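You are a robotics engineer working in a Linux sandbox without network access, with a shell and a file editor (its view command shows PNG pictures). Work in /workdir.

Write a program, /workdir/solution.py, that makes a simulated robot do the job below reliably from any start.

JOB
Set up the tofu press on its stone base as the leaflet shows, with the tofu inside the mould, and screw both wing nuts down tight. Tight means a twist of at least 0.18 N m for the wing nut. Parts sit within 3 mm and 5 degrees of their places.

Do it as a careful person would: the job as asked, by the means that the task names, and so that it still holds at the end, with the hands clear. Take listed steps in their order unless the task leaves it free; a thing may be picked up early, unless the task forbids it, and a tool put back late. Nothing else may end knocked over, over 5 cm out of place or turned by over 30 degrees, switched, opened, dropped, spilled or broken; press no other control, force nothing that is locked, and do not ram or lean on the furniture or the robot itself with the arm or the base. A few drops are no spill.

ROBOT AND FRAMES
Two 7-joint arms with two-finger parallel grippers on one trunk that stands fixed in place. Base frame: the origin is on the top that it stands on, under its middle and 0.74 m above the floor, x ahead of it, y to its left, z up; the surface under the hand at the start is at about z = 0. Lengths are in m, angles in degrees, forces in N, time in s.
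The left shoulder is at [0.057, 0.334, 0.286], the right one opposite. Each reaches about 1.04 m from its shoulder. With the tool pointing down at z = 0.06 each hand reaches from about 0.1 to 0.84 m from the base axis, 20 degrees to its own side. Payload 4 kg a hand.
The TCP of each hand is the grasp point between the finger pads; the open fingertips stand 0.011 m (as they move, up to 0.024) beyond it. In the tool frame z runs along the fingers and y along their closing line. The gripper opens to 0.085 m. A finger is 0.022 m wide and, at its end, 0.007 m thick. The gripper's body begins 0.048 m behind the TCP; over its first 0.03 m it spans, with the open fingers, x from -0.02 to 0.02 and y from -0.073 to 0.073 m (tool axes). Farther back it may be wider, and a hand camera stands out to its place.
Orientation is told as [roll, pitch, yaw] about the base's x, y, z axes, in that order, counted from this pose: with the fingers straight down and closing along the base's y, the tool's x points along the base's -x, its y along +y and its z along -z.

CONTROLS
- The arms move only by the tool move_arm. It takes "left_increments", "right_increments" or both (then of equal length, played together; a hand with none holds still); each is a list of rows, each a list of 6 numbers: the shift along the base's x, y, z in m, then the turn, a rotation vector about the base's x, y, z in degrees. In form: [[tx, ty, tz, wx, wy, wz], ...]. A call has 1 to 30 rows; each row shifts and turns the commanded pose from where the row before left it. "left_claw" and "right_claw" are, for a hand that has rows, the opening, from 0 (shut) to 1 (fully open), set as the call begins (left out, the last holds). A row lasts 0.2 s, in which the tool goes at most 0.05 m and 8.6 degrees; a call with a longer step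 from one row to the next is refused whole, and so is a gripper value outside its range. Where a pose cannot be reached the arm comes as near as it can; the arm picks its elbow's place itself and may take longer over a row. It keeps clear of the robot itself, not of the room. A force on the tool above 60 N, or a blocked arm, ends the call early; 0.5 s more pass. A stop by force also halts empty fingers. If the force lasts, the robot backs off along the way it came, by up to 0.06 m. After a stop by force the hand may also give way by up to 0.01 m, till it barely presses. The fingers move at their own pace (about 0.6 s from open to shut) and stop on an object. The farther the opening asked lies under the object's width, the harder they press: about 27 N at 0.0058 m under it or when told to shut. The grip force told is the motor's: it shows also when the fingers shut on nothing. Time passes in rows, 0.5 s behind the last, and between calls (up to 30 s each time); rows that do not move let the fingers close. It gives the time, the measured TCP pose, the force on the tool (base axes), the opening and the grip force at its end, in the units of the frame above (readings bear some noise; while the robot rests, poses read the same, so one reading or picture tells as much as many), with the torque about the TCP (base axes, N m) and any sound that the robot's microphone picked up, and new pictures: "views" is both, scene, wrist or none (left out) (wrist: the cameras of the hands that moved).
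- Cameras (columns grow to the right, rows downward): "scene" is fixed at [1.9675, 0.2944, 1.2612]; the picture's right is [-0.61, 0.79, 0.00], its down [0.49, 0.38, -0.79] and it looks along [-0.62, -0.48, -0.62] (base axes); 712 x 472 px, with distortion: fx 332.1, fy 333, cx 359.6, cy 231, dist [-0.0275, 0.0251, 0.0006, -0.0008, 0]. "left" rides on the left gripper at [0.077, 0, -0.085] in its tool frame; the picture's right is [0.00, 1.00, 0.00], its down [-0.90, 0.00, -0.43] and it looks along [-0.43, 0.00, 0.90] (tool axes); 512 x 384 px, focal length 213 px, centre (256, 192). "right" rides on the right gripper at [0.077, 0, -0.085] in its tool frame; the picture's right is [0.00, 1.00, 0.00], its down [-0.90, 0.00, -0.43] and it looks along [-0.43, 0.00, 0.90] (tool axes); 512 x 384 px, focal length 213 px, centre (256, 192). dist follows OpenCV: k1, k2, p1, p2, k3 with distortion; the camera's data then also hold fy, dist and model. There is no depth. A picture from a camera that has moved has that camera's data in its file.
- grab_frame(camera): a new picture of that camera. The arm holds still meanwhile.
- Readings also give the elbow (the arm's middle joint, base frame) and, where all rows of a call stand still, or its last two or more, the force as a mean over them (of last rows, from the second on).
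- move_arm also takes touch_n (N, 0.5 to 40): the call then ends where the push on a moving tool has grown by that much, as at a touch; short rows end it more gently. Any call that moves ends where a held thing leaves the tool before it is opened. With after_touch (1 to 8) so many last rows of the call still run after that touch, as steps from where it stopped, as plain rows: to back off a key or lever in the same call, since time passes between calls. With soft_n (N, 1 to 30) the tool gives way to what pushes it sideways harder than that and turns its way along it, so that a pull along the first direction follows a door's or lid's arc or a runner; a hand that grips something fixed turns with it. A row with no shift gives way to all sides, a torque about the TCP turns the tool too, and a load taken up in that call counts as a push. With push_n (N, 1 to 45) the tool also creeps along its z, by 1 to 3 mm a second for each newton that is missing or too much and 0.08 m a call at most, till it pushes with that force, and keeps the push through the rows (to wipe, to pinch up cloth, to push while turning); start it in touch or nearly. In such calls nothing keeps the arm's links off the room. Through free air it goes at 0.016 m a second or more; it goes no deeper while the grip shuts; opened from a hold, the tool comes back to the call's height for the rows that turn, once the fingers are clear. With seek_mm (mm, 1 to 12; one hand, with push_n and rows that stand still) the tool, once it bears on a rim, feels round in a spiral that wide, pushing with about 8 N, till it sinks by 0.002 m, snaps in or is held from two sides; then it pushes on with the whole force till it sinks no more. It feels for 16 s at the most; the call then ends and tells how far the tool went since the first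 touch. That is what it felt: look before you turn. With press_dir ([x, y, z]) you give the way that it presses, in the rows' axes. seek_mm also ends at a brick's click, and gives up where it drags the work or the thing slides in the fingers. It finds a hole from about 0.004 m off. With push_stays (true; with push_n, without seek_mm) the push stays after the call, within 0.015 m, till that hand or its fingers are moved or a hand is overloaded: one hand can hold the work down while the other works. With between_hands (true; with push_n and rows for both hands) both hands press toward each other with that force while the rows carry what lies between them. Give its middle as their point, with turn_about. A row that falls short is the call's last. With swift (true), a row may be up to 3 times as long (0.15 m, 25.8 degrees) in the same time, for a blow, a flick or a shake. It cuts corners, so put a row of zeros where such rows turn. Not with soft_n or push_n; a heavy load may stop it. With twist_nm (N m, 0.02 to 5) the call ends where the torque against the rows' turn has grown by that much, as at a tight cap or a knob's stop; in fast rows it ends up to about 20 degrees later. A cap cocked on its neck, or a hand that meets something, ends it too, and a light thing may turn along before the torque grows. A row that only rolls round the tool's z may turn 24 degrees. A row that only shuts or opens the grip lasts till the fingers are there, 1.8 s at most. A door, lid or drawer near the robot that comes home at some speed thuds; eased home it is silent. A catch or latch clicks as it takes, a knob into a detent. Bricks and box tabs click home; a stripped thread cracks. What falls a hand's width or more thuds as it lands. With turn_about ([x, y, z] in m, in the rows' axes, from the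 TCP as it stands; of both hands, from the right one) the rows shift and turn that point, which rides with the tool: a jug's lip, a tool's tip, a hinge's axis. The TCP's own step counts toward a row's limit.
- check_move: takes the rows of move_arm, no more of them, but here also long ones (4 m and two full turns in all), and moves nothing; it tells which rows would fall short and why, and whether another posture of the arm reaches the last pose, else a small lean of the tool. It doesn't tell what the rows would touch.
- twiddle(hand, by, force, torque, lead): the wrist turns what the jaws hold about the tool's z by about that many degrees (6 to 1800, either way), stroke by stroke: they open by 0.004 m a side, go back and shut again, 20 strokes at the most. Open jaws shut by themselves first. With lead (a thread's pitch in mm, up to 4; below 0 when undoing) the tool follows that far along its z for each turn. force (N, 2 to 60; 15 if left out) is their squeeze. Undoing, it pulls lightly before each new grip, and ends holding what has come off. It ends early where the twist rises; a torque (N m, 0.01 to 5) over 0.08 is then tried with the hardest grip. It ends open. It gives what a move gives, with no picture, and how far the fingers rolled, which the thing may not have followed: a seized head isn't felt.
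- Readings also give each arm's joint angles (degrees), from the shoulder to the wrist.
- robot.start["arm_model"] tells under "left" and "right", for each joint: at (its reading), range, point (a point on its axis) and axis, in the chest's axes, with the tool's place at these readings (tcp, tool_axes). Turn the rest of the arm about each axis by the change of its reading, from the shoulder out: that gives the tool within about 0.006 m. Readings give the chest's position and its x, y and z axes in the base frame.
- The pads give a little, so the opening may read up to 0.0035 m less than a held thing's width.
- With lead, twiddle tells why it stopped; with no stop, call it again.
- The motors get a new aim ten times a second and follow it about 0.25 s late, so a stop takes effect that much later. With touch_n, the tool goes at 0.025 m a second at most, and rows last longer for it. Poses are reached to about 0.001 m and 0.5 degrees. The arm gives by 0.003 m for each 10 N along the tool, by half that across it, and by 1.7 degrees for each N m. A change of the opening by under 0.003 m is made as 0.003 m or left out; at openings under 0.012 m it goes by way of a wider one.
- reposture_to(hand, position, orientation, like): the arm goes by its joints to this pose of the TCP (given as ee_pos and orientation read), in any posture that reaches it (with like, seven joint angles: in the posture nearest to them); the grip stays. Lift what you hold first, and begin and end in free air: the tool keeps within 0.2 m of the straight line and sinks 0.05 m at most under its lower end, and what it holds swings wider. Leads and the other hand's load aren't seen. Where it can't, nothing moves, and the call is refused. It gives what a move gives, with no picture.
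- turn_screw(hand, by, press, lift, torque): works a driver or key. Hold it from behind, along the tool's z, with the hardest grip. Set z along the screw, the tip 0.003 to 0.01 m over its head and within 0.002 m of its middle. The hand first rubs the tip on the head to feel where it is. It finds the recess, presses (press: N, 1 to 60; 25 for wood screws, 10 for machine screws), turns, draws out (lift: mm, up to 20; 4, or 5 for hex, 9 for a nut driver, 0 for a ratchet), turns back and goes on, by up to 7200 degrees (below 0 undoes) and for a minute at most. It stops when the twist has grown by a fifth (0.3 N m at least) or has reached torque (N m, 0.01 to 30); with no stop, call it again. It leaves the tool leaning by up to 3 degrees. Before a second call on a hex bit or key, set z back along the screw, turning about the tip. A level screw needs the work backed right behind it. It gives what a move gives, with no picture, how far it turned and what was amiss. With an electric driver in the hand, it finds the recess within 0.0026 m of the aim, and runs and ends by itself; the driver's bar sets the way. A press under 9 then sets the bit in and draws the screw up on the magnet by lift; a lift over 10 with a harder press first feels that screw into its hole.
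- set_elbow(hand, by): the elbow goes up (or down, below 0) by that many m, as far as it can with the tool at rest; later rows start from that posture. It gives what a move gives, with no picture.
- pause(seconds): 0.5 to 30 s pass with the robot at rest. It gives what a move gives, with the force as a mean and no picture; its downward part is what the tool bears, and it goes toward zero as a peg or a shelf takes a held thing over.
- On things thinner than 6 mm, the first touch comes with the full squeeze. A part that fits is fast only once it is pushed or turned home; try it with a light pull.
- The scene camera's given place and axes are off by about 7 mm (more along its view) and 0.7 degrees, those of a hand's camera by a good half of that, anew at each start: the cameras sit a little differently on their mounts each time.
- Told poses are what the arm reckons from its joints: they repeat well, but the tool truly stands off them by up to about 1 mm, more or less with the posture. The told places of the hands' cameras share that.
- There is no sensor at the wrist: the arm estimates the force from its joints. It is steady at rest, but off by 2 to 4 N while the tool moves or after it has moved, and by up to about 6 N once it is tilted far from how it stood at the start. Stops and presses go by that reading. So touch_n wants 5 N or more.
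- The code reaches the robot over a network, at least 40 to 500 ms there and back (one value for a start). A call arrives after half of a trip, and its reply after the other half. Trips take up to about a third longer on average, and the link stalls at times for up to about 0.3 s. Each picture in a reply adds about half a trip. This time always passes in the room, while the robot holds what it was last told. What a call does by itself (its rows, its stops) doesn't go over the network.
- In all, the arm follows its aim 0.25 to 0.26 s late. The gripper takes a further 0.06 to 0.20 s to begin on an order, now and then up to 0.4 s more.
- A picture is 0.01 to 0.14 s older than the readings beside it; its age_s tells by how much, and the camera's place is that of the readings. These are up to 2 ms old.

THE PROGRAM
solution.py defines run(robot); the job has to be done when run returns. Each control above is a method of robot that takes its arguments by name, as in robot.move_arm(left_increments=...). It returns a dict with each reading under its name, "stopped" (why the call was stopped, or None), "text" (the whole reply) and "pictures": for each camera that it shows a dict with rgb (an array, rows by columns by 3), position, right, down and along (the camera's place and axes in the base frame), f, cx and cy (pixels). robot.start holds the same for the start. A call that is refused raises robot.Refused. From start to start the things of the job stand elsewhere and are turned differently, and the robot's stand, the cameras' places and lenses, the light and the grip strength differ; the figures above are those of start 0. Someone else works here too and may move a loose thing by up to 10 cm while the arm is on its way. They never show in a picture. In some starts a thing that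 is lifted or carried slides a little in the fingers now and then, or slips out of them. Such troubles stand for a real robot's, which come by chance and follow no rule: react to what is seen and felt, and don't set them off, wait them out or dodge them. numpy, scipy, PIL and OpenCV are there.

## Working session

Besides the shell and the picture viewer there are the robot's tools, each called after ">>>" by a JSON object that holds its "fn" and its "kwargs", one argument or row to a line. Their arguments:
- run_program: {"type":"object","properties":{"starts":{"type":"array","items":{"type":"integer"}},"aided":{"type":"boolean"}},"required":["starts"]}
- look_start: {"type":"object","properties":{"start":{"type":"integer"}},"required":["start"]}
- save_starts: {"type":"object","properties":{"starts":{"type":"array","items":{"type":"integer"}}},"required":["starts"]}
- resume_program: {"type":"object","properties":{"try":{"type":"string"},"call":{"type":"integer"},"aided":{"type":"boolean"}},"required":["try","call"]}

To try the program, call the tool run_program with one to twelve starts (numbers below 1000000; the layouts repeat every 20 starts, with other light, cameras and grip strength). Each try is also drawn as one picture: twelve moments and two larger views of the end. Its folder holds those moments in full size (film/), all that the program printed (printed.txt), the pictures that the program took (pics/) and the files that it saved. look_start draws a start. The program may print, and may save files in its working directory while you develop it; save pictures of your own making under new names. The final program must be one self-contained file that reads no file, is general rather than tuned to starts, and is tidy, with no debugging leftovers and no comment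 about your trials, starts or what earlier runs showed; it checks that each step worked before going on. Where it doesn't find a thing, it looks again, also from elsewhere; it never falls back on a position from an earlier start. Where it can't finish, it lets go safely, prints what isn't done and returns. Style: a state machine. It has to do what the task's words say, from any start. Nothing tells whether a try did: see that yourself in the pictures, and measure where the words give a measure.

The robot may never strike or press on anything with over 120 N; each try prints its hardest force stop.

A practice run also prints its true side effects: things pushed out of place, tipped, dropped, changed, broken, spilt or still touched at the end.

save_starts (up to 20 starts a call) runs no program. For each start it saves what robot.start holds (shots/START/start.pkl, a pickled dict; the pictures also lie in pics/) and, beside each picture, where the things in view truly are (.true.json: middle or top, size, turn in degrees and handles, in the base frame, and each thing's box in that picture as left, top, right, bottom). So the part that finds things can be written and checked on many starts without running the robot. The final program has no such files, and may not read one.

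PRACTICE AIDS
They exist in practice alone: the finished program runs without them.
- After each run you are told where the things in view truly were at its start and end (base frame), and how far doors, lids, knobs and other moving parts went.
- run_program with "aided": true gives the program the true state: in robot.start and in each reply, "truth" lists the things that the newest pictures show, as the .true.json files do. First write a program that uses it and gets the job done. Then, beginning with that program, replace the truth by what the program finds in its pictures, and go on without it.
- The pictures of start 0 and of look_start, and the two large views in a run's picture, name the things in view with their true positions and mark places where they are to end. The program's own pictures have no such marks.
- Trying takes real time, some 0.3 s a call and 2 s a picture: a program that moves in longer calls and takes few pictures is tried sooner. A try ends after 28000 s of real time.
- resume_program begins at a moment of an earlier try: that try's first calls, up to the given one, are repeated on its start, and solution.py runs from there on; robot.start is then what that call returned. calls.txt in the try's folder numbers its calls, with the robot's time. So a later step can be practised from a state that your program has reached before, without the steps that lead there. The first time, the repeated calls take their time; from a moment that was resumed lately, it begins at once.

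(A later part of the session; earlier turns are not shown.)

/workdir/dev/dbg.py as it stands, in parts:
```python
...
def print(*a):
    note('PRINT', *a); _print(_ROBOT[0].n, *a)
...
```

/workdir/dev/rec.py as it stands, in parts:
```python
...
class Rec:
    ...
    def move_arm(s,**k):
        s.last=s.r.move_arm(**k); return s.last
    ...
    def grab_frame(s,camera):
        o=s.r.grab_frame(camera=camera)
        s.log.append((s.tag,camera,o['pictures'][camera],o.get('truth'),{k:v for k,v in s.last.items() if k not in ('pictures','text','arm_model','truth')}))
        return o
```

>>> {"fn": "resume_program", "kwargs": {
  "try": "037_start16",
  "call": 314,
  "aided": true
}}

```text
start 16: the program ran to its end; ended at 676 s after 31 calls; force stops 0; side effects: tofu curd broken; picture: runs/041_start16/film.png
truly, at the start (base frame, m): stone press base middle [0.467, 0.01, 0.076], turned -156.0 degrees; drain board middle [0.567, -0.27, 0.019], turned 91.0 degrees; block of tofu middle [0.456, -0.321, 0.023], turned 91.0 degrees; pressing board middle [0.375, -0.323, 0.024], turned 91.0 degrees; round pressure block middle [0.451, -0.202, 0.023], turned 91.0 degrees; press crossbar middle [0.494, 0.41, 0.02], turned -15.0 degrees; long mould board middle [0.49, 0.28, 0.035], turned 90.0 degrees; short mould board middle [0.59, 0.28, 0.035], turned 90.0 degrees; long mould board middle [0.44, 0.28, 0.035], turned 90.0 degrees; short mould board middle [0.54, 0.28, 0.035], turned 90.0 degrees; wing nut middle [0.343, -0.218, 0.014], turned -180.0 degrees; wing nut middle [0.358, 0.304, 0.014], turned -104.0 degrees; mould board tray middle [0.475, 0.315, 0.009], turned 90.0 degrees; tofu press leaflet middle [0.192, 0.02, 0.133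], turned 88.0 degrees; tofu tray middle [0.487, -0.271, 0.007], turned 91.0 degrees
truly, at the end (base frame, m): stone press base middle [0.467, 0.01, 0.076], turned -156.0 degrees; drain board middle [0.467, 0.009, 0.036], turned 24.0 degrees; block of tofu middle [0.457, -0.32, 0.023], turned 91.0 degrees; pressing board middle [0.376, -0.323, 0.024], turned 91.0 degrees; round pressure block middle [0.451, -0.201, 0.023], turned 91.0 degrees; press crossbar middle [0.494, 0.41, 0.02], turned -15.0 degrees; long mould board middle [0.49, 0.28, 0.035], turned 90.0 degrees; short mould board middle [0.59, 0.28, 0.035], turned 90.0 degrees; long mould board middle [0.44, 0.28, 0.035], turned 90.0 degrees; short mould board middle [0.54, 0.28, 0.035], turned 90.0 degrees; wing nut middle [0.345, -0.218, 0.014], turned -178.0 degrees; wing nut middle [0.358, 0.304, 0.014], turned -104.0 degrees; tofu tray middle [0.487, -0.271, 0.007], turned 91.0 degrees; patchwork cloth middle [0.27, 0.583, 0.024], its own corners [[0.267, 0.595, 0.006], [0.3, 0.699, 0.006], [0.241, 0.546, 0.031], [0.302, 0.53, 0.014]], 15% lying open; flat bamboo basket middle [0.295, 0.595, 0.018], turned 90.0 degrees; mould board tray middle [0.475, 0.315, 0.009], turned 90.0 degrees
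[0.2, 9.6, -89.3]
44.4/2.4 44.4/2.0 61.2/0.1; 45.6/1.3 45.6/1.5 61.6/0.1; 46.1/1.1 46.1/0.7 61.2/0.1; 44.4/3.2 44.0/2.3 61.2/0.0; 44.4/2.7 44.0/1.8 61.2/0.1; 44.4/2.7 44.4/1.7 61.2/0.1; 45.6/1.1 45.6/1.3 61.6/0.1; 46.1/0.9 46.1/1.3 60.8/0.0; 44.4/2.1 44.0/2.2 61.2/0.2; 45.6/1.6 45.6/1.5 61.6/0.1;
```

```bash
cd /workdir && cat > solution.py <<'E'
import numpy as np
def run(robot):
    Z=[[0]*6]
    def st(r): return '%.1f/%.1f%s'%(r['right_grip_width']*1000,r['right_grasp_force'],'!' if r['stopped'] else '')
    print(st(robot.start), robot.start['right_ee_pos'], robot.start['right_ft_force'])
    for k in range(4):
        print(st(robot.pause(seconds=0.5)),end=' ')
    r=robot.grab_frame(camera='right'); print([(t['centre'],t['tilt']) for t in r['truth'] if 'of tofu' in t['name']])
E
```

```text
(no output)
```

>>> {"fn": "resume_program", "kwargs": {
  "try": "037_start16",
  "call": 291,
  "aided": true
}}

```text
start 16: the program ran to its end; ended at 579 s after 5 calls; force stops 0; side effects: tofu curd broken; tofu curd is still touched; picture: runs/042_start16/film.png
truly, at the start (base frame, m): stone press base middle [0.467, 0.01, 0.076], turned -156.0 degrees; drain board middle [0.567, -0.27, 0.019], turned 91.0 degrees; block of tofu middle [0.456, -0.321, 0.023], turned 91.0 degrees; pressing board middle [0.375, -0.323, 0.024], turned 91.0 degrees; round pressure block middle [0.451, -0.202, 0.023], turned 91.0 degrees; press crossbar middle [0.494, 0.41, 0.02], turned -15.0 degrees; long mould board middle [0.49, 0.28, 0.035], turned 90.0 degrees; short mould board middle [0.59, 0.28, 0.035], turned 90.0 degrees; long mould board middle [0.44, 0.28, 0.035], turned 90.0 degrees; short mould board middle [0.54, 0.28, 0.035], turned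 90.0 degrees; wing nut middle [0.343, -0.218, 0.014], turned -180.0 degrees; wing nut middle [0.358, 0.304, 0.014], turned -104.0 degrees; mould board tray middle [0.475, 0.315, 0.009], turned 90.0 degrees; tofu press leaflet middle [0.192, 0.02, 0.133], turned 88.0 degrees; tofu tray middle [0.487, -0.271, 0.007], turned 91.0 degrees
truly, at the end (base frame, m): stone press base middle [0.467, 0.01, 0.076], turned -156.0 degrees; drain board middle [0.467, 0.009, 0.036], turned 24.0 degrees; block of tofu middle [0.456, -0.321, 0.023], turned 91.0 degrees; pressing board middle [0.376, -0.323, 0.024], turned 91.0 degrees; round pressure block middle [0.451, -0.202, 0.023], turned 91.0 degrees; press crossbar middle [0.494, 0.41, 0.02], turned -15.0 degrees; long mould board middle [0.49, 0.28, 0.035], turned 90.0 degrees; short mould board middle [0.59, 0.28, 0.035], turned 90.0 degrees; long mould board middle [0.44, 0.28, 0.035], turned 90.0 degrees; short mould board middle [0.54, 0.28, 0.035], turned 90.0 degrees; wing nut middle [0.345, -0.218, 0.014], turned -178.0 degrees; wing nut middle [0.358, 0.304, 0.014], turned -104.0 degrees; tofu tray middle [0.487, -0.271, 0.007], turned 91.0 degrees; patchwork cloth middle [0.27, 0.583, 0.024], its own corners [[0.267, 0.595, 0.006], [0.3, 0.699, 0.006], [0.241, 0.546, 0.031], [0.302, 0.53, 0.014]], 15% lying open; flat bamboo basket middle [0.295, 0.595, 0.018], turned 90.0 degrees; mould board tray middle [0.475, 0.315, 0.009], turned 90.0 degrees
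46.3/0.1 [0.4554, -0.3244, 0.0574] [-0.1, 0.3, -2.2]
46.3/1.2 46.3/0.9 46.3/1.4 46.3/1.2 [([0.456, -0.321, 0.023], 0)]
```

```bash
cd /workdir && cat > solution.py <<'E'
import numpy as np
def run(robot):
    Z=[[0]*6]
    def st(r): return '%.1f/%.1f%s'%(r['right_grip_width']*1000,r['right_grasp_force'],'!' if r['stopped'] else '')
    for k in range(3):
        print(st(robot.pause(seconds=0.5)),end=' ')
    for k in range(8):
        print(st(robot.move_arm(right_increments=[[0,0,0.0015,0,0,0]]*2)),end=' ')
        r=robot.grab_frame(camera='right'); print([t['centre'][2] for t in r['truth'] if 'of tofu' in t['name']],end='; ')
E
```

```text
(no output)
```

>>> {"fn": "resume_program", "kwargs": {
  "try": "037_start16",
  "call": 290,
  "aided": true
}}

```text
start 16: the program ran to its end; ended at 586 s after 19 calls; force stops 0; side effects: tofu curd broken; tofu curd is still touched; picture: runs/043_start16/film.png
truly, at the start (base frame, m): stone press base middle [0.467, 0.01, 0.076], turned -156.0 degrees; drain board middle [0.567, -0.27, 0.019], turned 91.0 degrees; block of tofu middle [0.456, -0.321, 0.023], turned 91.0 degrees; pressing board middle [0.375, -0.323, 0.024], turned 91.0 degrees; round pressure block middle [0.451, -0.202, 0.023], turned 91.0 degrees; press crossbar middle [0.494, 0.41, 0.02], turned -15.0 degrees; long mould board middle [0.49, 0.28, 0.035], turned 90.0 degrees; short mould board middle [0.59, 0.28, 0.035], turned 90.0 degrees; long mould board middle [0.44, 0.28, 0.035], turned 90.0 degrees; short mould board middle [0.54, 0.28, 0.035], turned 90.0 degrees; wing nut middle [0.343, -0.218, 0.014], turned -180.0 degrees; wing nut middle [0.358, 0.304, 0.014], turned -104.0 degrees; mould board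 tray middle [0.475, 0.315, 0.009], turned 90.0 degrees; tofu press leaflet middle [0.192, 0.02, 0.133], turned 88.0 degrees; tofu tray middle [0.487, -0.271, 0.007], turned 91.0 degrees
truly, at the end (base frame, m): stone press base middle [0.467, 0.01, 0.076], turned -156.0 degrees; drain board middle [0.467, 0.009, 0.036], turned 24.0 degrees; block of tofu middle [0.456, -0.321, 0.023], turned 91.0 degrees; pressing board middle [0.376, -0.323, 0.024], turned 91.0 degrees; round pressure block middle [0.451, -0.202, 0.023], turned 91.0 degrees; press crossbar middle [0.494, 0.41, 0.02], turned -15.0 degrees; long mould board middle [0.49, 0.28, 0.035], turned 90.0 degrees; short mould board middle [0.59, 0.28, 0.035], turned 90.0 degrees; long mould board middle [0.44, 0.28, 0.035], turned 90.0 degrees; short mould board middle [0.54, 0.28, 0.035], turned 90.0 degrees; wing nut middle [0.345, -0.218, 0.014], turned -178.0 degrees; wing nut middle [0.358, 0.304, 0.014], turned -104.0 degrees; tofu tray middle [0.487, -0.271, 0.007], turned 91.0 degrees; patchwork cloth middle [0.27, 0.583, 0.024], its own corners [[0.267, 0.595, 0.006], [0.3, 0.699, 0.006], [0.241, 0.546, 0.031], [0.302, 0.53, 0.014]], 15% lying open; flat bamboo basket middle [0.295, 0.595, 0.018], turned 90.0 degrees; mould board tray middle [0.475, 0.315, 0.009], turned 90.0 degrees
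46.3/2.8 46.3/2.1 46.3/2.6 39.6/11.2 [0.023]; 46.3/1.6! [0.023]; 46.1/1.1 [0.023]; 46.1/1.2 [0.023]; 46.1/0.7 [0.023]; 46.1/1.1 [0.024]; 46.1/1.0 [0.023]; 46.1/1.2 [0.023];
```

```bash
cd /workdir && cat > solution.py <<'E'
import numpy as np
def run(robot):
    Z=[[0]*6]
    def st(r): return '%.1f/%.1f%s'%(r['right_grip_width']*1000,r['right_grasp_force'],'!' if r['stopped'] else '')
    r=robot.pause(seconds=0.5); print(st(r),end=' ')
    for k in range(8):
        r=robot.move_arm(right_increments=Z,right_claw=r['right_grip_width']/0.085); print('re',st(r),end=' ')
        for j in range(3):
            r=robot.move_arm(right_increments=[[0,0,0.002,0,0,0]]*2); print(st(r),end=' ')
        z=r['right_ee_pos'][2]
        r=robot.grab_frame(camera='right'); print([t['centre'][2] for t in r['truth'] if 'of tofu' in t['name']],end=' ')
        r=robot.move_arm(right_increments=[[0,0,(0.0371-z)/3,0,0,0]]*3); print(st(r))
        r=robot.move_arm(right_increments=Z*2,right_claw=61/85)
        r=robot.move_arm(right_increments=Z,right_claw=45.5/85); print(st(r),end=' ')
E
```

```text
(no output)
```

>>> {"fn": "resume_program", "kwargs": {
  "try": "037_start16",
  "call": 290,
  "aided": true
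}}

```text
start 16: the program ran to its end; ended at 639 s after 65 calls; force stops 0; side effects: tofu curd broken; tofu curd is still touched; picture: runs/044_start16/film.png
truly, at the start (base frame, m): stone press base middle [0.467, 0.01, 0.076], turned -156.0 degrees; drain board middle [0.567, -0.27, 0.019], turned 91.0 degrees; block of tofu middle [0.456, -0.321, 0.023], turned 91.0 degrees; pressing board middle [0.375, -0.323, 0.024], turned 91.0 degrees; round pressure block middle [0.451, -0.202, 0.023], turned 91.0 degrees; press crossbar middle [0.494, 0.41, 0.02], turned -15.0 degrees; long mould board middle [0.49, 0.28, 0.035], turned 90.0 degrees; short mould board middle [0.59, 0.28, 0.035], turned 90.0 degrees; long mould board middle [0.44, 0.28, 0.035], turned 90.0 degrees; short mould board middle [0.54, 0.28, 0.035], turned 90.0 degrees; wing nut middle [0.343, -0.218, 0.014], turned -180.0 degrees; wing nut middle [0.358, 0.304, 0.014], turned -104.0 degrees; mould board tray middle [0.475, 0.315, 0.009], turned 90.0 degrees; tofu press leaflet middle [0.192, 0.02, 0.133], turned 88.0 degrees; tofu tray middle [0.487, -0.271, 0.007], turned 91.0 degrees
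truly, at the end (base frame, m): stone press base middle [0.467, 0.01, 0.076], turned -156.0 degrees; drain board middle [0.467, 0.009, 0.036], turned 24.0 degrees; block of tofu middle [0.456, -0.322, 0.023], turned 91.0 degrees; pressing board middle [0.376, -0.323, 0.024], turned 91.0 degrees; round pressure block middle [0.451, -0.201, 0.023], turned 91.0 degrees; press crossbar middle [0.494, 0.41, 0.02], turned -15.0 degrees; long mould board middle [0.49, 0.28, 0.035], turned 90.0 degrees; short mould board middle [0.59, 0.28, 0.035], turned 90.0 degrees; long mould board middle [0.44, 0.28, 0.035], turned 90.0 degrees; short mould board middle [0.54, 0.28, 0.035], turned 90.0 degrees; wing nut middle [0.345, -0.218, 0.014], turned -178.0 degrees; wing nut middle [0.358, 0.304, 0.014], turned -104.0 degrees; tofu tray middle [0.487, -0.271, 0.007], turned 91.0 degrees; patchwork cloth middle [0.27, 0.583, 0.024], its own corners [[0.267, 0.595, 0.006], [0.3, 0.699, 0.006], [0.241, 0.546, 0.031], [0.302, 0.53, 0.014]], 15% lying open; flat bamboo basket middle [0.295, 0.595, 0.018], turned 90.0 degrees; mould board tray middle [0.475, 0.315, 0.009], turned 90.0 degrees
46.3/2.8 re 46.3/2.1 46.3/2.0 46.3/2.1 46.3/1.4 [0.034] 46.3/2.0
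46.1/2.5 re 46.1/2.9 46.1/1.9 46.1/2.4 46.1/2.3 [0.034] 46.3/3.3
43.3/22.2 re 44.4/2.5 44.0/1.6 44.0/1.4 44.0/2.0 [0.035] 44.0/1.8
44.4/1.8 re 44.4/1.6 44.0/0.9 44.4/1.7 44.4/1.7 [0.034] 44.4/2.2
45.6/1.2 re 45.6/1.7 45.6/1.3 45.6/1.4 45.6/1.0 [0.027] 46.3/4.2
46.1/1.2 re 46.1/1.1 46.1/1.3 46.1/1.1 46.1/1.2 [0.024] 46.8/3.8
44.4/2.6 re 44.0/2.1 44.0/1.2 44.0/1.9 44.0/1.6 [0.032] 44.4/3.0
44.4/1.6 re 44.4/1.9 44.4/1.6 44.4/1.5 44.4/1.3 [0.033] 45.2/3.9
46.1/1.2
```

```bash
cd /workdir; ls; wc -l src/*; cat build.sh
```

```text
X
build.sh
d
dev
n
pics
runs
s
shots
solution.py
src
start0
v
   184 src/a_geom.py
   127 src/b_models.py
   197 src/c_vision.py
   162 src/d_search.py
   167 src/e_arm.py
   179 src/f_bench.py
   147 src/g_parts.py
   266 src/h_pilot.py
   536 src/i_job.py
  1965 total
#!/bin/sh
# ./build.sh dbg -> with notes and logs ; ./build.sh -> clean final program
cd /workdir
if [ "$1" = dbg ]; then cat src/*.py $2 dev/dbg.py > solution.py; else python dev/strip.py; fi
python -c "import solution"
```

```bash
cd /workdir; cat src/i_job.py
```

```text
# ---------------------------------------------------------------- the job, as a state machine

class Job:
    """Each state is a method that does one thing, checks it, and returns the next state."""

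    PATIENCE, STROKES = 8, 18
    SIDES = {"right": ["drain board", "tofu", "pressing board", "block", "wing nut"],
             "left": ["crossbar", "long board", "long board", "short board", "short board", "wing nut"]}

    def __init__(self, robot):
        self.robot = robot
        self.bench = Bench()
        self.arms = right, left = [Pilot(robot, name, self.bench) for name in ("right", "left")]
        right.partner, left.partner = left, right
        self.arm = left
        self.uncalibrated = list(self.arms)
        self.todo = list(ORDER)
        self.part = None
        self.moves = []
        self.side_error = self.placed = self.trouble = None
        self.troubles = self.surveys = self.attempts = self.shifts = self.strokes = 0

    def run(self):
        state = self.next_part
        while state:
            try:
                note(state.__name__, self.todo[:1])
                state = state()
            except (Trouble, ValueError, self.robot.Refused) as trouble:
                print(f"{self.todo[0]}: {trouble}")
                if isinstance(trouble, ValueError): note("Error", __import__("traceback").format_exc()[-900:])  #DBG
                self.troubles += 1
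                self.trouble = trouble
                state = self.recover if self.troubles <= self.PATIENCE + 3 else self.finish

    @property
    def move(self):
        return self.moves[0]

    @property
    def goal(self):
        return self.bench.base.pose @ self.move.goal

    def use(self, arm):
        arm.partner.park()
        self.arm = arm

    def overview(self):
        """Pictures of the table on the side of the arm, from other places each time."""
        arm, views = self.arm, []
        nudge = np.array([(0, 0), (0, 0), (0.05, -0.06), (-0.02, 0.06), (0.04, 0.03)][self.surveys % 5])
        self.surveys += 1
        for spot, yaw in (((0.52, 0.28), 35), ((0.44, 0.20), 90), ((0.44, 0.28), 140)):
            x, y = spot + nudge
            arm.travel(viewing_pose(np.array([x, y * arm.side, 0]), yaw * arm.side, 18, 0.44), FULL_OPENING)
            views.append(arm.look())
        return views

    # ------------------------------------------------------------ states: finding things

    def get_bearings(self):
        """Finds the base and the things on one side, and learns how that side's camera sits on its hand."""
        bench, arm = self.bench, self.uncalibrated[0]
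        self.use(arm)
        views = self.overview()
        finds = [find for view in views
                 for find in Bench().detect([view], "base", rest_poses("base", (0.52, 0), 0), 0.2, 2)]
        share, base = max(finds, key=lambda find: find[0], default=(0, None))
        note("base", share)
        if share < 0.5:
            raise Trouble("the stone base was not found")
        bench.press = [base]
        self.calibrate()
        self.uncalibrated.pop(0)
        for kind, poses, reach in (("leaflet", [flat_pose(0.2, 0, 0, yaw) for yaw in range(70, 111, 2)], 0.16),
                                   ("tray", rest_poses("tray", (0.48, 0.29 * arm.side), 0), 0.2)):
            if kind == "tray" or all(thing.kind != kind for thing in bench.furnishings):
                finds = bench.detect(views, kind, poses, reach, 6)
                note(kind, [round(f[0], 2) for f in finds], finds[0][1].centre * 1000 if finds else "")
                bench.furnishings += [thing for share, thing in finds[:1] if share > 0.45]
        self.take_stock(views)
        for thing in bench.things:
            bench.make_room(thing)
        bench.stands = [Thing(stand, levelled(part.pose, TRAY_FLOOR * MM) @ pose(x * MM * X))
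                        for part in bench.loose for stand, x in STANDS.get(part.kind, [])]
        return self.next_part

    def calibrate(self):
        """Looks at the base from all round, and finds the camera mount with which the pictures agree."""
        arm, base = self.arm, self.bench.base
        angles = (-100, 25), (-35, 15), (35, 40), (100, 5), (60, 15), (50, -30)
        views = arm.look_at(base.pose[:3, 3] + 0.05 * Z, 0.30, angles)
        for view in views:
            poses = [levelled(base.pose, 0) @ flat_pose(0, 0, 0, swing) for swing in (-2, 0, 2)]
            view.error[:3] = base.pose[:3, 3] - search([view], base.shape, poses, 0.03)[0][:3, 3]
        body = Body([base], (30, 30, 0.7), (0.05, 0.05, 10), expected=levelled(base.pose, 0))
        fit(views, [body], [], reaches=(7, 6, 5, 4, 3, 3), view_play=(6, 0.5))
        fit(views, [body], [], reaches=(3, 3, 2, 2, 2, 2), calibrate=arm)
        note("cal", [round(support([view], base, []), 2) for view in views], twist_between(CAMERA, arm.mount) * 1000)
        if len(views) < 3 or min(support([view], base, []) for view in views) < 0.5:
            arm.mount = CAMERA
            raise Trouble(f"the pictures of the {arm.name} camera do not agree")
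        arm.outline_margin = 1.5 * MM
        arm.grey = np.median(np.vstack([view.sample(view.project(apply(base.pose, base.shape.core[:16]))[0])
                                        for view in views]), axis=0)

    def take_stock(self, views, wanted=()):
        """Finds the loose parts that are still to be fitted on this arm's side."""
        bench, side = self.bench, self.arm.side
        bench.loose = [part for part in bench.loose if part.pose[1, 3] * side < 0]
        for kind in self.SIDES[self.arm.name] + list(wanted):
            if sum(part.kind == kind for part in bench.loose) < self.todo.count(kind):
                poses = rest_poses(kind, (0.46, 0.27 * side), (13 if kind == "crossbar" else 3) * MM)
                finds = bench.detect(views, kind, poses, 0.27)
                note(kind, [round(f[0], 2) for f in finds], finds[0][1].centre * 1000 if finds else "")
                bench.loose += [part for share, part in finds[:1] if share > 0.42]

    def next_part(self):
        if not self.todo or self.troubles > self.PATIENCE:
            return self.finish
        if self.uncalibrated:
            return self.get_bearings
        if self.placed is not None:
            return self.inspect
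        known = [part for part in self.bench.loose if part.kind == self.todo[0]]
        if not known:
            return self.look_around
        self.part = max(known, key=lambda part: (part is self.part, part.pose[1, 3] * self.arm.side > 0))
        self.use(self.arms[int(self.part.pose[1, 3] > 0)])
        return self.examine

    def look_around(self):
        """Searches both sides of the table for the next part."""
        kind = self.todo[0]
        for arm in sorted(self.arms, key=lambda arm: (kind not in self.SIDES[arm.name], arm is not self.arm)):
            self.use(arm)
            views = self.overview()
            self.take_stock(views, [kind])
            if any(part.kind == kind for part in self.bench.loose):
                return self.next_part
            if self.bench.find_stray(views, kind, (0.47, 0.22 * arm.side), 0.28):
                return self.next_part
        raise Trouble("it is nowhere to be seen")

    def look_nearby(self):
        """Searches around the spot where the part last was."""
        spot = self.part.centre * (1, 1, 0)
        self.bench.loose.remove(self.part)
        self.use(self.arms[int(spot[1] > 0)])
        views = self.arm.look_at(spot + 0.02 * Z, 0.32, ((65, 22), (0, 10), (-65, 22)))
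        self.part = self.bench.find_stray(views, self.part.kind, spot, 0.14)
        for view in views:
            record(view, self.bench.things)
        return self.next_part

    def examine(self):
        """Takes a close look at the part from two sides."""
        part, bench = self.part, self.bench
        bench.make_room(part)
        views = self.arm.look_at(part.centre, 0.14 + 0.6 * part.shape.radius, ((50, 22), (-50, 22)))
        poses = [pose(part.pose[:3, 3], turn(Z, swing) @ part.pose[:3, :3]) for swing in (0, -3, 3, -7, 7)]
        if part.kind == "wing nut":
            lowest = apply(part.pose, part.shape.corners)[:, 2].min()
            poses += rest_poses(part.kind, part.centre, lowest if lowest > 0.018 else bench.ground(part.centre))
        before, spread, fits = part.pose, 8 if part.kind == "wing nut" else 2, []
        nearby = search(views, part.shape, poses, 0.035, 2, bench.others(part))
        poses = [shifted(place, twist_between(before, nearby[0])[:3] * (1, 1, 0)) for place in poses]
        for part.pose in [before, *nearby, *search(views, part.shape, poses, 0.035, 1, bench.others(part))]:
            fit(views, [Body([part], (5, 5, 4), (spread, spread, 5))], bench.things, reaches=(5, 4, 4, 3, 2, 2))
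            fits.append((support(views, part, bench.things), part.pose))
        share, part.pose = max(fits, key=lambda option: option[0])
        note("examine", share, part.centre * 1000, part.pose[2, :3], TRUTH(views[-1], part))
        for view in views:
            record(view, bench.things)
        if share > borne_out(part.kind) and looks_right(views, part, bench.things):
            return self.return_to_nut if self.is_on_stud() else self.plan
        part.pose = before
        raise Lost("it is not where it was seen")

    # ------------------------------------------------------------ states: fitting a part

    def plan(self):
        """Chooses how to take the part to its seat: with one hand, or else from one hand to the other."""
        near, far = self.arm, self.arm.partner
        planners = [near.fit_alone, far.fit_alone, near.fit_with_partner, far.fit_with_partner]
        for planner in planners + [near.move_aside] * (self.shifts < 4):
            moves = planner(self.part)
            if moves:
                note("plan", [(m.arm.name, m.purpose, m.grip.cost, round(m.arm.slack(m.goal @ m.grip.hand)), np.int32(m.goal[:3, 3] * 1000).tolist()) for m in moves])
                self.moves = [move._replace(goal=inverse(self.bench.base.pose) @ move.goal) for move in moves]
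                self.use(self.move.arm)
                return self.pick
        if self.part.failed_grips and self.part.kind != "wing nut":
            self.part.failed_grips = []
            return self.plan
        return self.nudge

    def nudge(self):
        """Pushes a part that lies too near to something into the open."""
        self.shifts += 1
        if self.shifts > 6:
            raise Trouble("no grip is free")
        arm = self.arm
        start, end = arm.shove(self.part)
        arm.travel(shifted(start, 0.04 * Z), 0)
        if not arm.feel(start):
            arm.feel(end, touch=7)
            self.part.pose = shifted(self.part.pose, twist_between(start, arm.pose)[:3] * (0.7, 0.7, 0))
            arm.go(shifted(arm.pose, -4 * MM * unit(end[:3, 3] - start[:3, 3])))
        arm.go(shifted(arm.pose, 0.05 * Z), stride=0.015)
        self.part.failed_grips = []
        return self.examine

    def close_in(self, arm, grip, outward):
        """From 0.06 m off in the direction outward, looks at the part once more, goes to it and grips it."""
        part, giver = self.part, arm.partner
        scene = self.bench.things + [giver.body]
        part.failed_grips.append(grip)
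        arm.travel(shifted(part.pose @ grip.hand, 0.06 * outward), grip.opening)
        view = arm.look()
        if giver.load:
            find_in_hand([view], part, giver.pose, scene)
        else:
            fit([view], [Body([part], (2, 2, 0.5), (0.3, 0.3, 2))], scene, view_play=RIGID)
        share = support([view], part, scene)
        record(view, scene)
        if share < borne_out(part.kind) - (0.2 if giver.load else 0.05):
            part.failed_grips = []
            raise Trouble("it is no longer where it was seen")
        goal = part.pose @ grip.hand
        arm.go(shifted(goal, 0.035 * outward), stride=0.015)
        for distance in (4 * MM, 0):
            if arm.feel(shifted(goal, distance * outward)) and gap(arm.pose, goal)[0] > 2.5 * MM:
                raise Trouble("the fingers met something")
        arm.set_opening(grip.width - TOFU_SQUEEZE if part.kind == "tofu" else 0)
        note("pick", share, twist_between(goal, arm.pose)[:3] * 1000, arm.opening, arm.squeeze, arm.force, TRUTH(view, part))
        if not self.is_gripping(arm, grip):
            raise Trouble("the fingers did not close on it")
        part.failed_grips = []
        view = arm.look()
        record(view, scene)
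        astray = twist_between(np.eye(4), inverse(view.hand) @ goal) * (1, 0, 1, 0, 1, 0)
        arm.load, arm.hold = part, twisted(np.eye(4), astray) @ inverse(grip.hand)
        self.attempts = 0

    def pick(self):
        outward = way_out(self.part.pose @ self.move.grip.hand)
        self.close_in(self.arm, self.move.grip, outward)
        self.arm.go(shifted(self.arm.pose, 0.02 * outward), stride=0.006)
        return self.carry

    def is_gripping(self, arm, grip):
        if self.part.kind == "tofu":
            return arm.squeeze > 0.8 and arm.opening < grip.width
        return abs(arm.opening - grip.width) < 4.5

    def follow_load(self):
        """Checks that the part is still in the fingers, and notes where the hand has brought it."""
        self.part.pose = self.arm.pose @ self.arm.hold
        if not self.is_gripping(self.arm, self.move.grip):
            raise Trouble("it slipped out of the fingers")

    def hand_for(self, height):
        """The hand's pose that brings the part so many mm above its goal."""
        return shifted(self.goal, height * MM * Z) @ inverse(self.arm.hold)

    def carry(self):
        height = {FIT: FITS[self.part.kind].gates[0] + 24, PUT_DOWN: 24, PASS_ON: 0}[self.move.purpose]
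        self.follow_load()
        self.arm.travel(self.hand_for(height))
        self.follow_load()
        if self.move.purpose == FIT:
            self.arm.partner.watch_over(self.arm.pose, self.hand_for(0), skip=2 * self.troubles)
            self.side_error = None
        return {FIT: self.lower, PUT_DOWN: self.put_down, PASS_ON: self.take_over}[self.move.purpose]

    def take_over(self):
        """The other hand grips the part that is held out to it, and the first lets go."""
        giver, (taker, grip, _, _) = self.arm, self.moves[1]
        self.close_in(taker, grip, -(self.part.pose @ grip.hand)[:3, 2])
        giver.set_opening(self.moves.pop(0).grip.opening)
        giver.load, self.arm = None, taker
        giver.draw_back(0.07)
        giver.park()
        return self.carry

    def watch(self):
        """Measures, from above and from the side, how the part sits in the hand and where the press is."""
        part, bench, arm = self.part, self.bench, self.arm
        views = top, side = arm.look(), arm.partner.look()
        self.follow_load()
        if part.kind == "tofu":
            part.shape = model_tofu(round(arm.opening))
        scene = bench.things + [arm.body]
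        if self.side_error is None:
            bench.nudge_press(top, scene)
            align(side, bench.press, scene)
            fit(views, [bench.press_body()], scene, (4, 3, 3, 2), (RIGID, LOOSE))
        else:
            side.error = self.side_error
        if not bench.shows_press(views, scene):
            record(side, scene)
            record(top, scene)
            raise Displaced("the press is no longer where it was seen")
        slid = find_in_hand(views, part, top.hand, scene)
        fit(views, [Body([part], 1, (1.5, 2, 2), axes=top.hand[:3, :3]), bench.press_body()], scene, (3, 2, 2),
            (RIGID, LOOSE))
        self.side_error = side.error
        change = twist_between(arm.hold, inverse(top.hand) @ part.pose)
        arm.hold = twisted(arm.hold, change * (1 if slid else 0.6))
        part.pose = top.hand @ arm.hold
        error = twist_between(self.move.goal, inverse(bench.base.pose) @ part.pose)
        note("  watch", np.array([support([view], thing, scene) for thing in (part, bench.base) for view in views]), "chg", np.r_[change[:3] * 1000, np.degrees(change[3:])].round(1), "err", np.r_[error[:3] * 1000, np.degrees(error[3:])].round(1), "F", round(arm.force[2]), TRUTH(top, part))
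        for view in views:
            record(view, scene)
        if max(support([view], part, scene) for view in views) < borne_out(part.kind) - 0.12:
            raise Trouble("it is not seen between the fingers")
        return misfit(part, self.goal)

    def lower(self):
        """Steers the part down by sight, in small steps wherever it is about to enter a close fit."""
        arm, (gates, play), stop = self.arm, FITS[self.part.kind], self.move.grip.stop
        aside, height = self.watch()
        hovers, unloaded = 0, arm.force[2]
        while height > stop + 0.5:
            gate = max([gate for gate in gates if gate < height + 0.5], default=-9)
            lined_up = aside < play * (0.55 + 0.05 * hovers)
            if height - gate > 10:
                goal = self.hand_for(max(gate + 7, stop - 1.5))
            elif height - gate > 3.2 or (height > gate and not lined_up):
                goal = self.hand_for(max(height - 2.7, gate + 1.5))
                goal = twisted(goal, twist_between(goal, arm.pose) * (0.35, 0.35, 0, 0.35, 0.35, 0.35))
                hovers += height - gate < 3.2
            else:
                goal = shifted(arm.pose, min(gate - 2.5 - height, -2.5) * MM * Z)
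            touch = 5 + min(2 * self.attempts, 6) * (height < gates[-1] - 3)
            touched = arm.feel(goal, touch)
            aside, height = self.watch()
            borne = arm.force[2] - unloaded
            if height < stop + 2 and (touched or borne > 4):
                break
            if touched or borne > touch + 1:
                note("BLOCKED", height)
                return self.try_again
        return self.start_thread if self.part.kind == "wing nut" else self.release

    def try_again(self):
        """By turns, lifts the part a little to line it up anew, and lets the hand feel round for the way in."""
        self.attempts += 1
        if self.attempts > 6:
            raise Trouble("it does not go home")
        if self.attempts % 2 or self.part.kind == "tofu":
            self.arm.go(shifted(self.arm.pose, 8 * MM * Z), stride=0.004)
        else:
            self.arm.play([[0.0] * 6] * 3, push_n=6, seek_mm=2.5, press_dir=[0, 0, -1])
            note("SEEK", self.arm.force)
        return self.lower

    def put_down(self):
        self.shifts += 1
        self.arm.feel(self.hand_for(-2), touch=5)
        self.part.pose = self.arm.pose @ self.arm.hold
        return self.release

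    def start_thread(self):
        """Turns the nut onto its thread as far as the wrist goes, and lets go of it."""
        arm, nut = self.arm, self.part
        arm.partner.park()
        arm.turn_about_z(-STROKE_END - arm.wrist_strain(arm.pose), TIGHT + 0.1, about=nut.pose[:3, 3] - arm.pose[:3, 3])
        nut.pose = flat_pose(*self.goal[:3, 3], heading((arm.pose @ arm.hold)[:3, 0]))
        arm.set_opening(NUT_SPAN + 12)
        arm.load = None
        self.strokes = 0
        view = arm.look()
        fit([view], [Body([nut], (0.7, 0.7, 2), (1, 1, 8))], self.bench.things, view_play=RIGID)
        note("on stud", support([view], nut, self.bench.things), (nut.pose[:3, 3] - self.goal[:3, 3]) * 1000, TRUTH(view, nut))
        record(view, self.bench.things)
        if support([view], nut, self.bench.things) < borne_out(nut.kind) - 0.12:
            raise Trouble("it does not stay on the stud")
        nut.pose = flat_pose(*self.goal[:3, 3], heading(nut.pose[:3, 0]))
        return self.screw

    def is_on_stud(self):
        """Whether the part is a nut that sits on a stud, and has not been turned there in vain."""
        seen = inverse(self.bench.base.pose) @ self.part.pose
        x, y, z = seen[:3, 3] / MM
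        return (self.part.kind == "wing nut" and seen[2, 2] > 0.96 and np.hypot(abs(x) - STUD_X, y) < 25
                and -8 < z - BAR_TOP < (10 if self.strokes <= self.STROKES else 5))

    def return_to_nut(self):
        above = shifted(levelled(self.part.pose, BAR_TOP * MM), 0.065 * Z)
        self.arm.travel(pose(above[:3, 3], hand_rotation(self.arm.easy_yaw(above))), NUT_SPAN + 12)
        self.moves = [Move(self.arm, grips("wing nut")[0], None, FIT)]
        self.strokes = 0
        return self.screw

    def screw(self):
        """Half a turn: the half-open fingers come in behind the wings and push them round like a fork."""
        arm, nut = self.arm, self.part
        self.strokes += 1
        if self.strokes > self.STROKES:
            raise Trouble("it does not get tight")
        place = pose((*nut.pose[:2, 3], (BAR_TOP + 6 + finger_reach(FORK)) * MM))
        easy = arm.easy_yaw(place)
        meeting = wrap(heading(nut.pose[:3, 0]) + 90 + FORK_ANGLE - easy - 25, 180) + 25
        arm.go(place @ pose(rotation=hand_rotation(easy + meeting + 25)), swing=8)
        arm.set_opening(FORK)
        if abs(arm.opening - FORK) > 4:
            raise Trouble("the fingers do not get in between its wings")
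        tight = self.push_round()
        yaw = split_yaw(arm.pose[:3, :3])[0]
        nut.pose = flat_pose(*nut.pose[:2, 3], BAR_TOP * MM, yaw - FORK_ANGLE - 90)
        note("stroke", self.strokes, yaw - FORK_ANGLE - 90, arm.force, arm.moment[2], arm.opening)
        arm.go(place @ pose(rotation=hand_rotation(yaw + 25)))
        arm.set_opening(NUT_SPAN + 12)
        if not tight:
            return self.screw
        self.moves = [self.move._replace(goal=inverse(self.bench.base.pose) @ nut.pose)]
        return self.release

    def push_round(self):
        """Turns to the stroke's end, in small steps while the nut resists. Returns whether it read as tight twice."""
        arm, slow_steps, proofs = self.arm, 0, 0
        for _ in range(120):
            rest = STROKE_END + arm.wrist_strain(arm.pose)
            if proofs == 2 or rest < 3:
                break
            if not slow_steps:
                slow_steps = 12 * arm.turn_about_z(-rest, TIGHT + 0.05)
                continue
            arm.play([[0, 0, 0, 0, 0, -2.0], [0.0] * 6, [0.0] * 6])
            note("twists", arm.moment[2], arm.squeeze)
            proofs += arm.moment[2] >= TIGHT and arm.squeeze >= PRYING
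            slow_steps = 12 if arm.squeeze > PRYING / 2 else slow_steps - 1
        return proofs == 2

    def release(self):
        arm = self.arm
        arm.set_opening(min(self.move.grip.opening, self.move.grip.width + 7))
        arm.load = None
        self.part.shape = model(self.part.kind)
        if self.move.purpose == FIT:
            self.placed = inverse(self.bench.base.pose) @ self.part.pose
        arm.go(shifted(arm.pose, 0.055 * Z), stride=0.01)
        return self.next_part

    def inspect(self):
        """Checks from two sides that the part sits where it should."""
        part, bench, seat = self.part, self.bench, self.move.goal
        self.use(self.arm)
        part.pose = bench.base.pose @ self.placed
        views = self.arm.look_at(part.centre, 0.15 + 0.6 * part.shape.radius, ((-45, 22), (45, 22)))
        bench.nudge_press(views[0], bench.things, [part])
        fit(views, [Body([part], 3, 3), bench.press_body()], bench.things)
        error = twist_between(seat, inverse(bench.base.pose) @ part.pose)
        note("INSPECT", part.kind, support(views, part, bench.things), error[:3] * 1000, np.degrees(error[3:]), TRUTH(views[-1], part))
        aside, height = misfit(part, bench.base.pose @ seat)
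        for view in views:
            record(view, bench.things)
        if not bench.shows_press(views, bench.things):
            raise Displaced("the press is no longer where it was seen")
        self.placed = None
        if support(views, part, bench.things) < borne_out(part.kind) - 0.1 or aside > 2.5 or not -4.5 < height < 2.5:
            raise Trouble("it does not sit in its place")
        seen = inverse(bench.base.pose) @ part.pose
        part.pose = bench.base.pose @ levelled(seen, seat[2, 3])
        fit(views, [Body([part], (2, 2, 0.1), (0.05, 0.05, 2)), bench.press_body()], bench.things, reaches=(2, 2, 2))
        bench.loose.remove(part)
        bench.press.append(part)
        self.todo.pop(0)
        self.part, self.moves = None, []
        self.troubles = self.shifts = 0
        return self.next_part

    # ------------------------------------------------------------ states: trouble, and the end

    def recover(self):
        """Frees the empty hands, and chooses how to go on."""
        lost = isinstance(self.trouble, Lost)
        for arm in (self.arm.partner, self.arm):
            used = [move.grip for move in self.moves if move.arm is arm]
            if arm.load:
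                self.part.pose = arm.pose @ arm.hold
                if not self.is_gripping(arm, used[0]):
                    arm.load, lost = None, True
                    self.part.shape = model(self.part.kind)
            if not arm.load and arm.opening < FULL_OPENING - 2:
                arm.set_opening(max([arm.opening] + [grip.opening for grip in used]))
                with suppress(Trouble):
                    arm.draw_back()
        if isinstance(self.trouble, Displaced):
            return self.find_press
        if self.arm.load:
            return self.start_over
        if self.placed is not None:
            self.arm = self.arm.partner
        return self.look_nearby if lost and self.troubles <= self.PATIENCE else self.next_part

    def start_over(self):
        """With the part still in the hand: brings it to its goal once more, or else puts it down."""
        arm = self.arm
        arm.partner.park()
        with suppress(Trouble):
            arm.go(shifted(arm.pose, 0.02 * Z), stride=0.005)
        self.attempts += 4
        self.follow_load()
        if self.attempts > 7 or self.troubles > self.PATIENCE:
            place = arm.spare_place(self.part, self.move.grip)
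            if place is not None:
                self.moves = [self.move._replace(goal=inverse(self.bench.base.pose) @ place, purpose=PUT_DOWN)]
        return self.carry

    def find_press(self):
        """Looks for the press with a free hand, while the other keeps out of the way."""
        holder, seeker = self.arm, self.arm.partner
        seeker.park()
        holder.travel(holder.parking)
        views = seeker.look_at(self.bench.base.centre, 0.33, ((50, 20), (-50, 20)))
        if not self.bench.follow_press(views):
            raise Displaced("the press was not found")
        seeker.park()
        return self.carry if holder.load else self.next_part

    def finish(self):
        """Lets go of what a hand may still hold, takes both hands out of the way, and reports."""
        for arm in (self.arm, self.arm.partner):
            for step in [arm.let_go] * bool(arm.load) + [arm.park]:
                with suppress(Trouble, ValueError, self.robot.Refused):
                    step()
        print(f"Not done: {', '.join(self.todo)}." if self.todo else "The press is set up and both nuts are tight.")


def run(robot):
    Job(robot).run()
```

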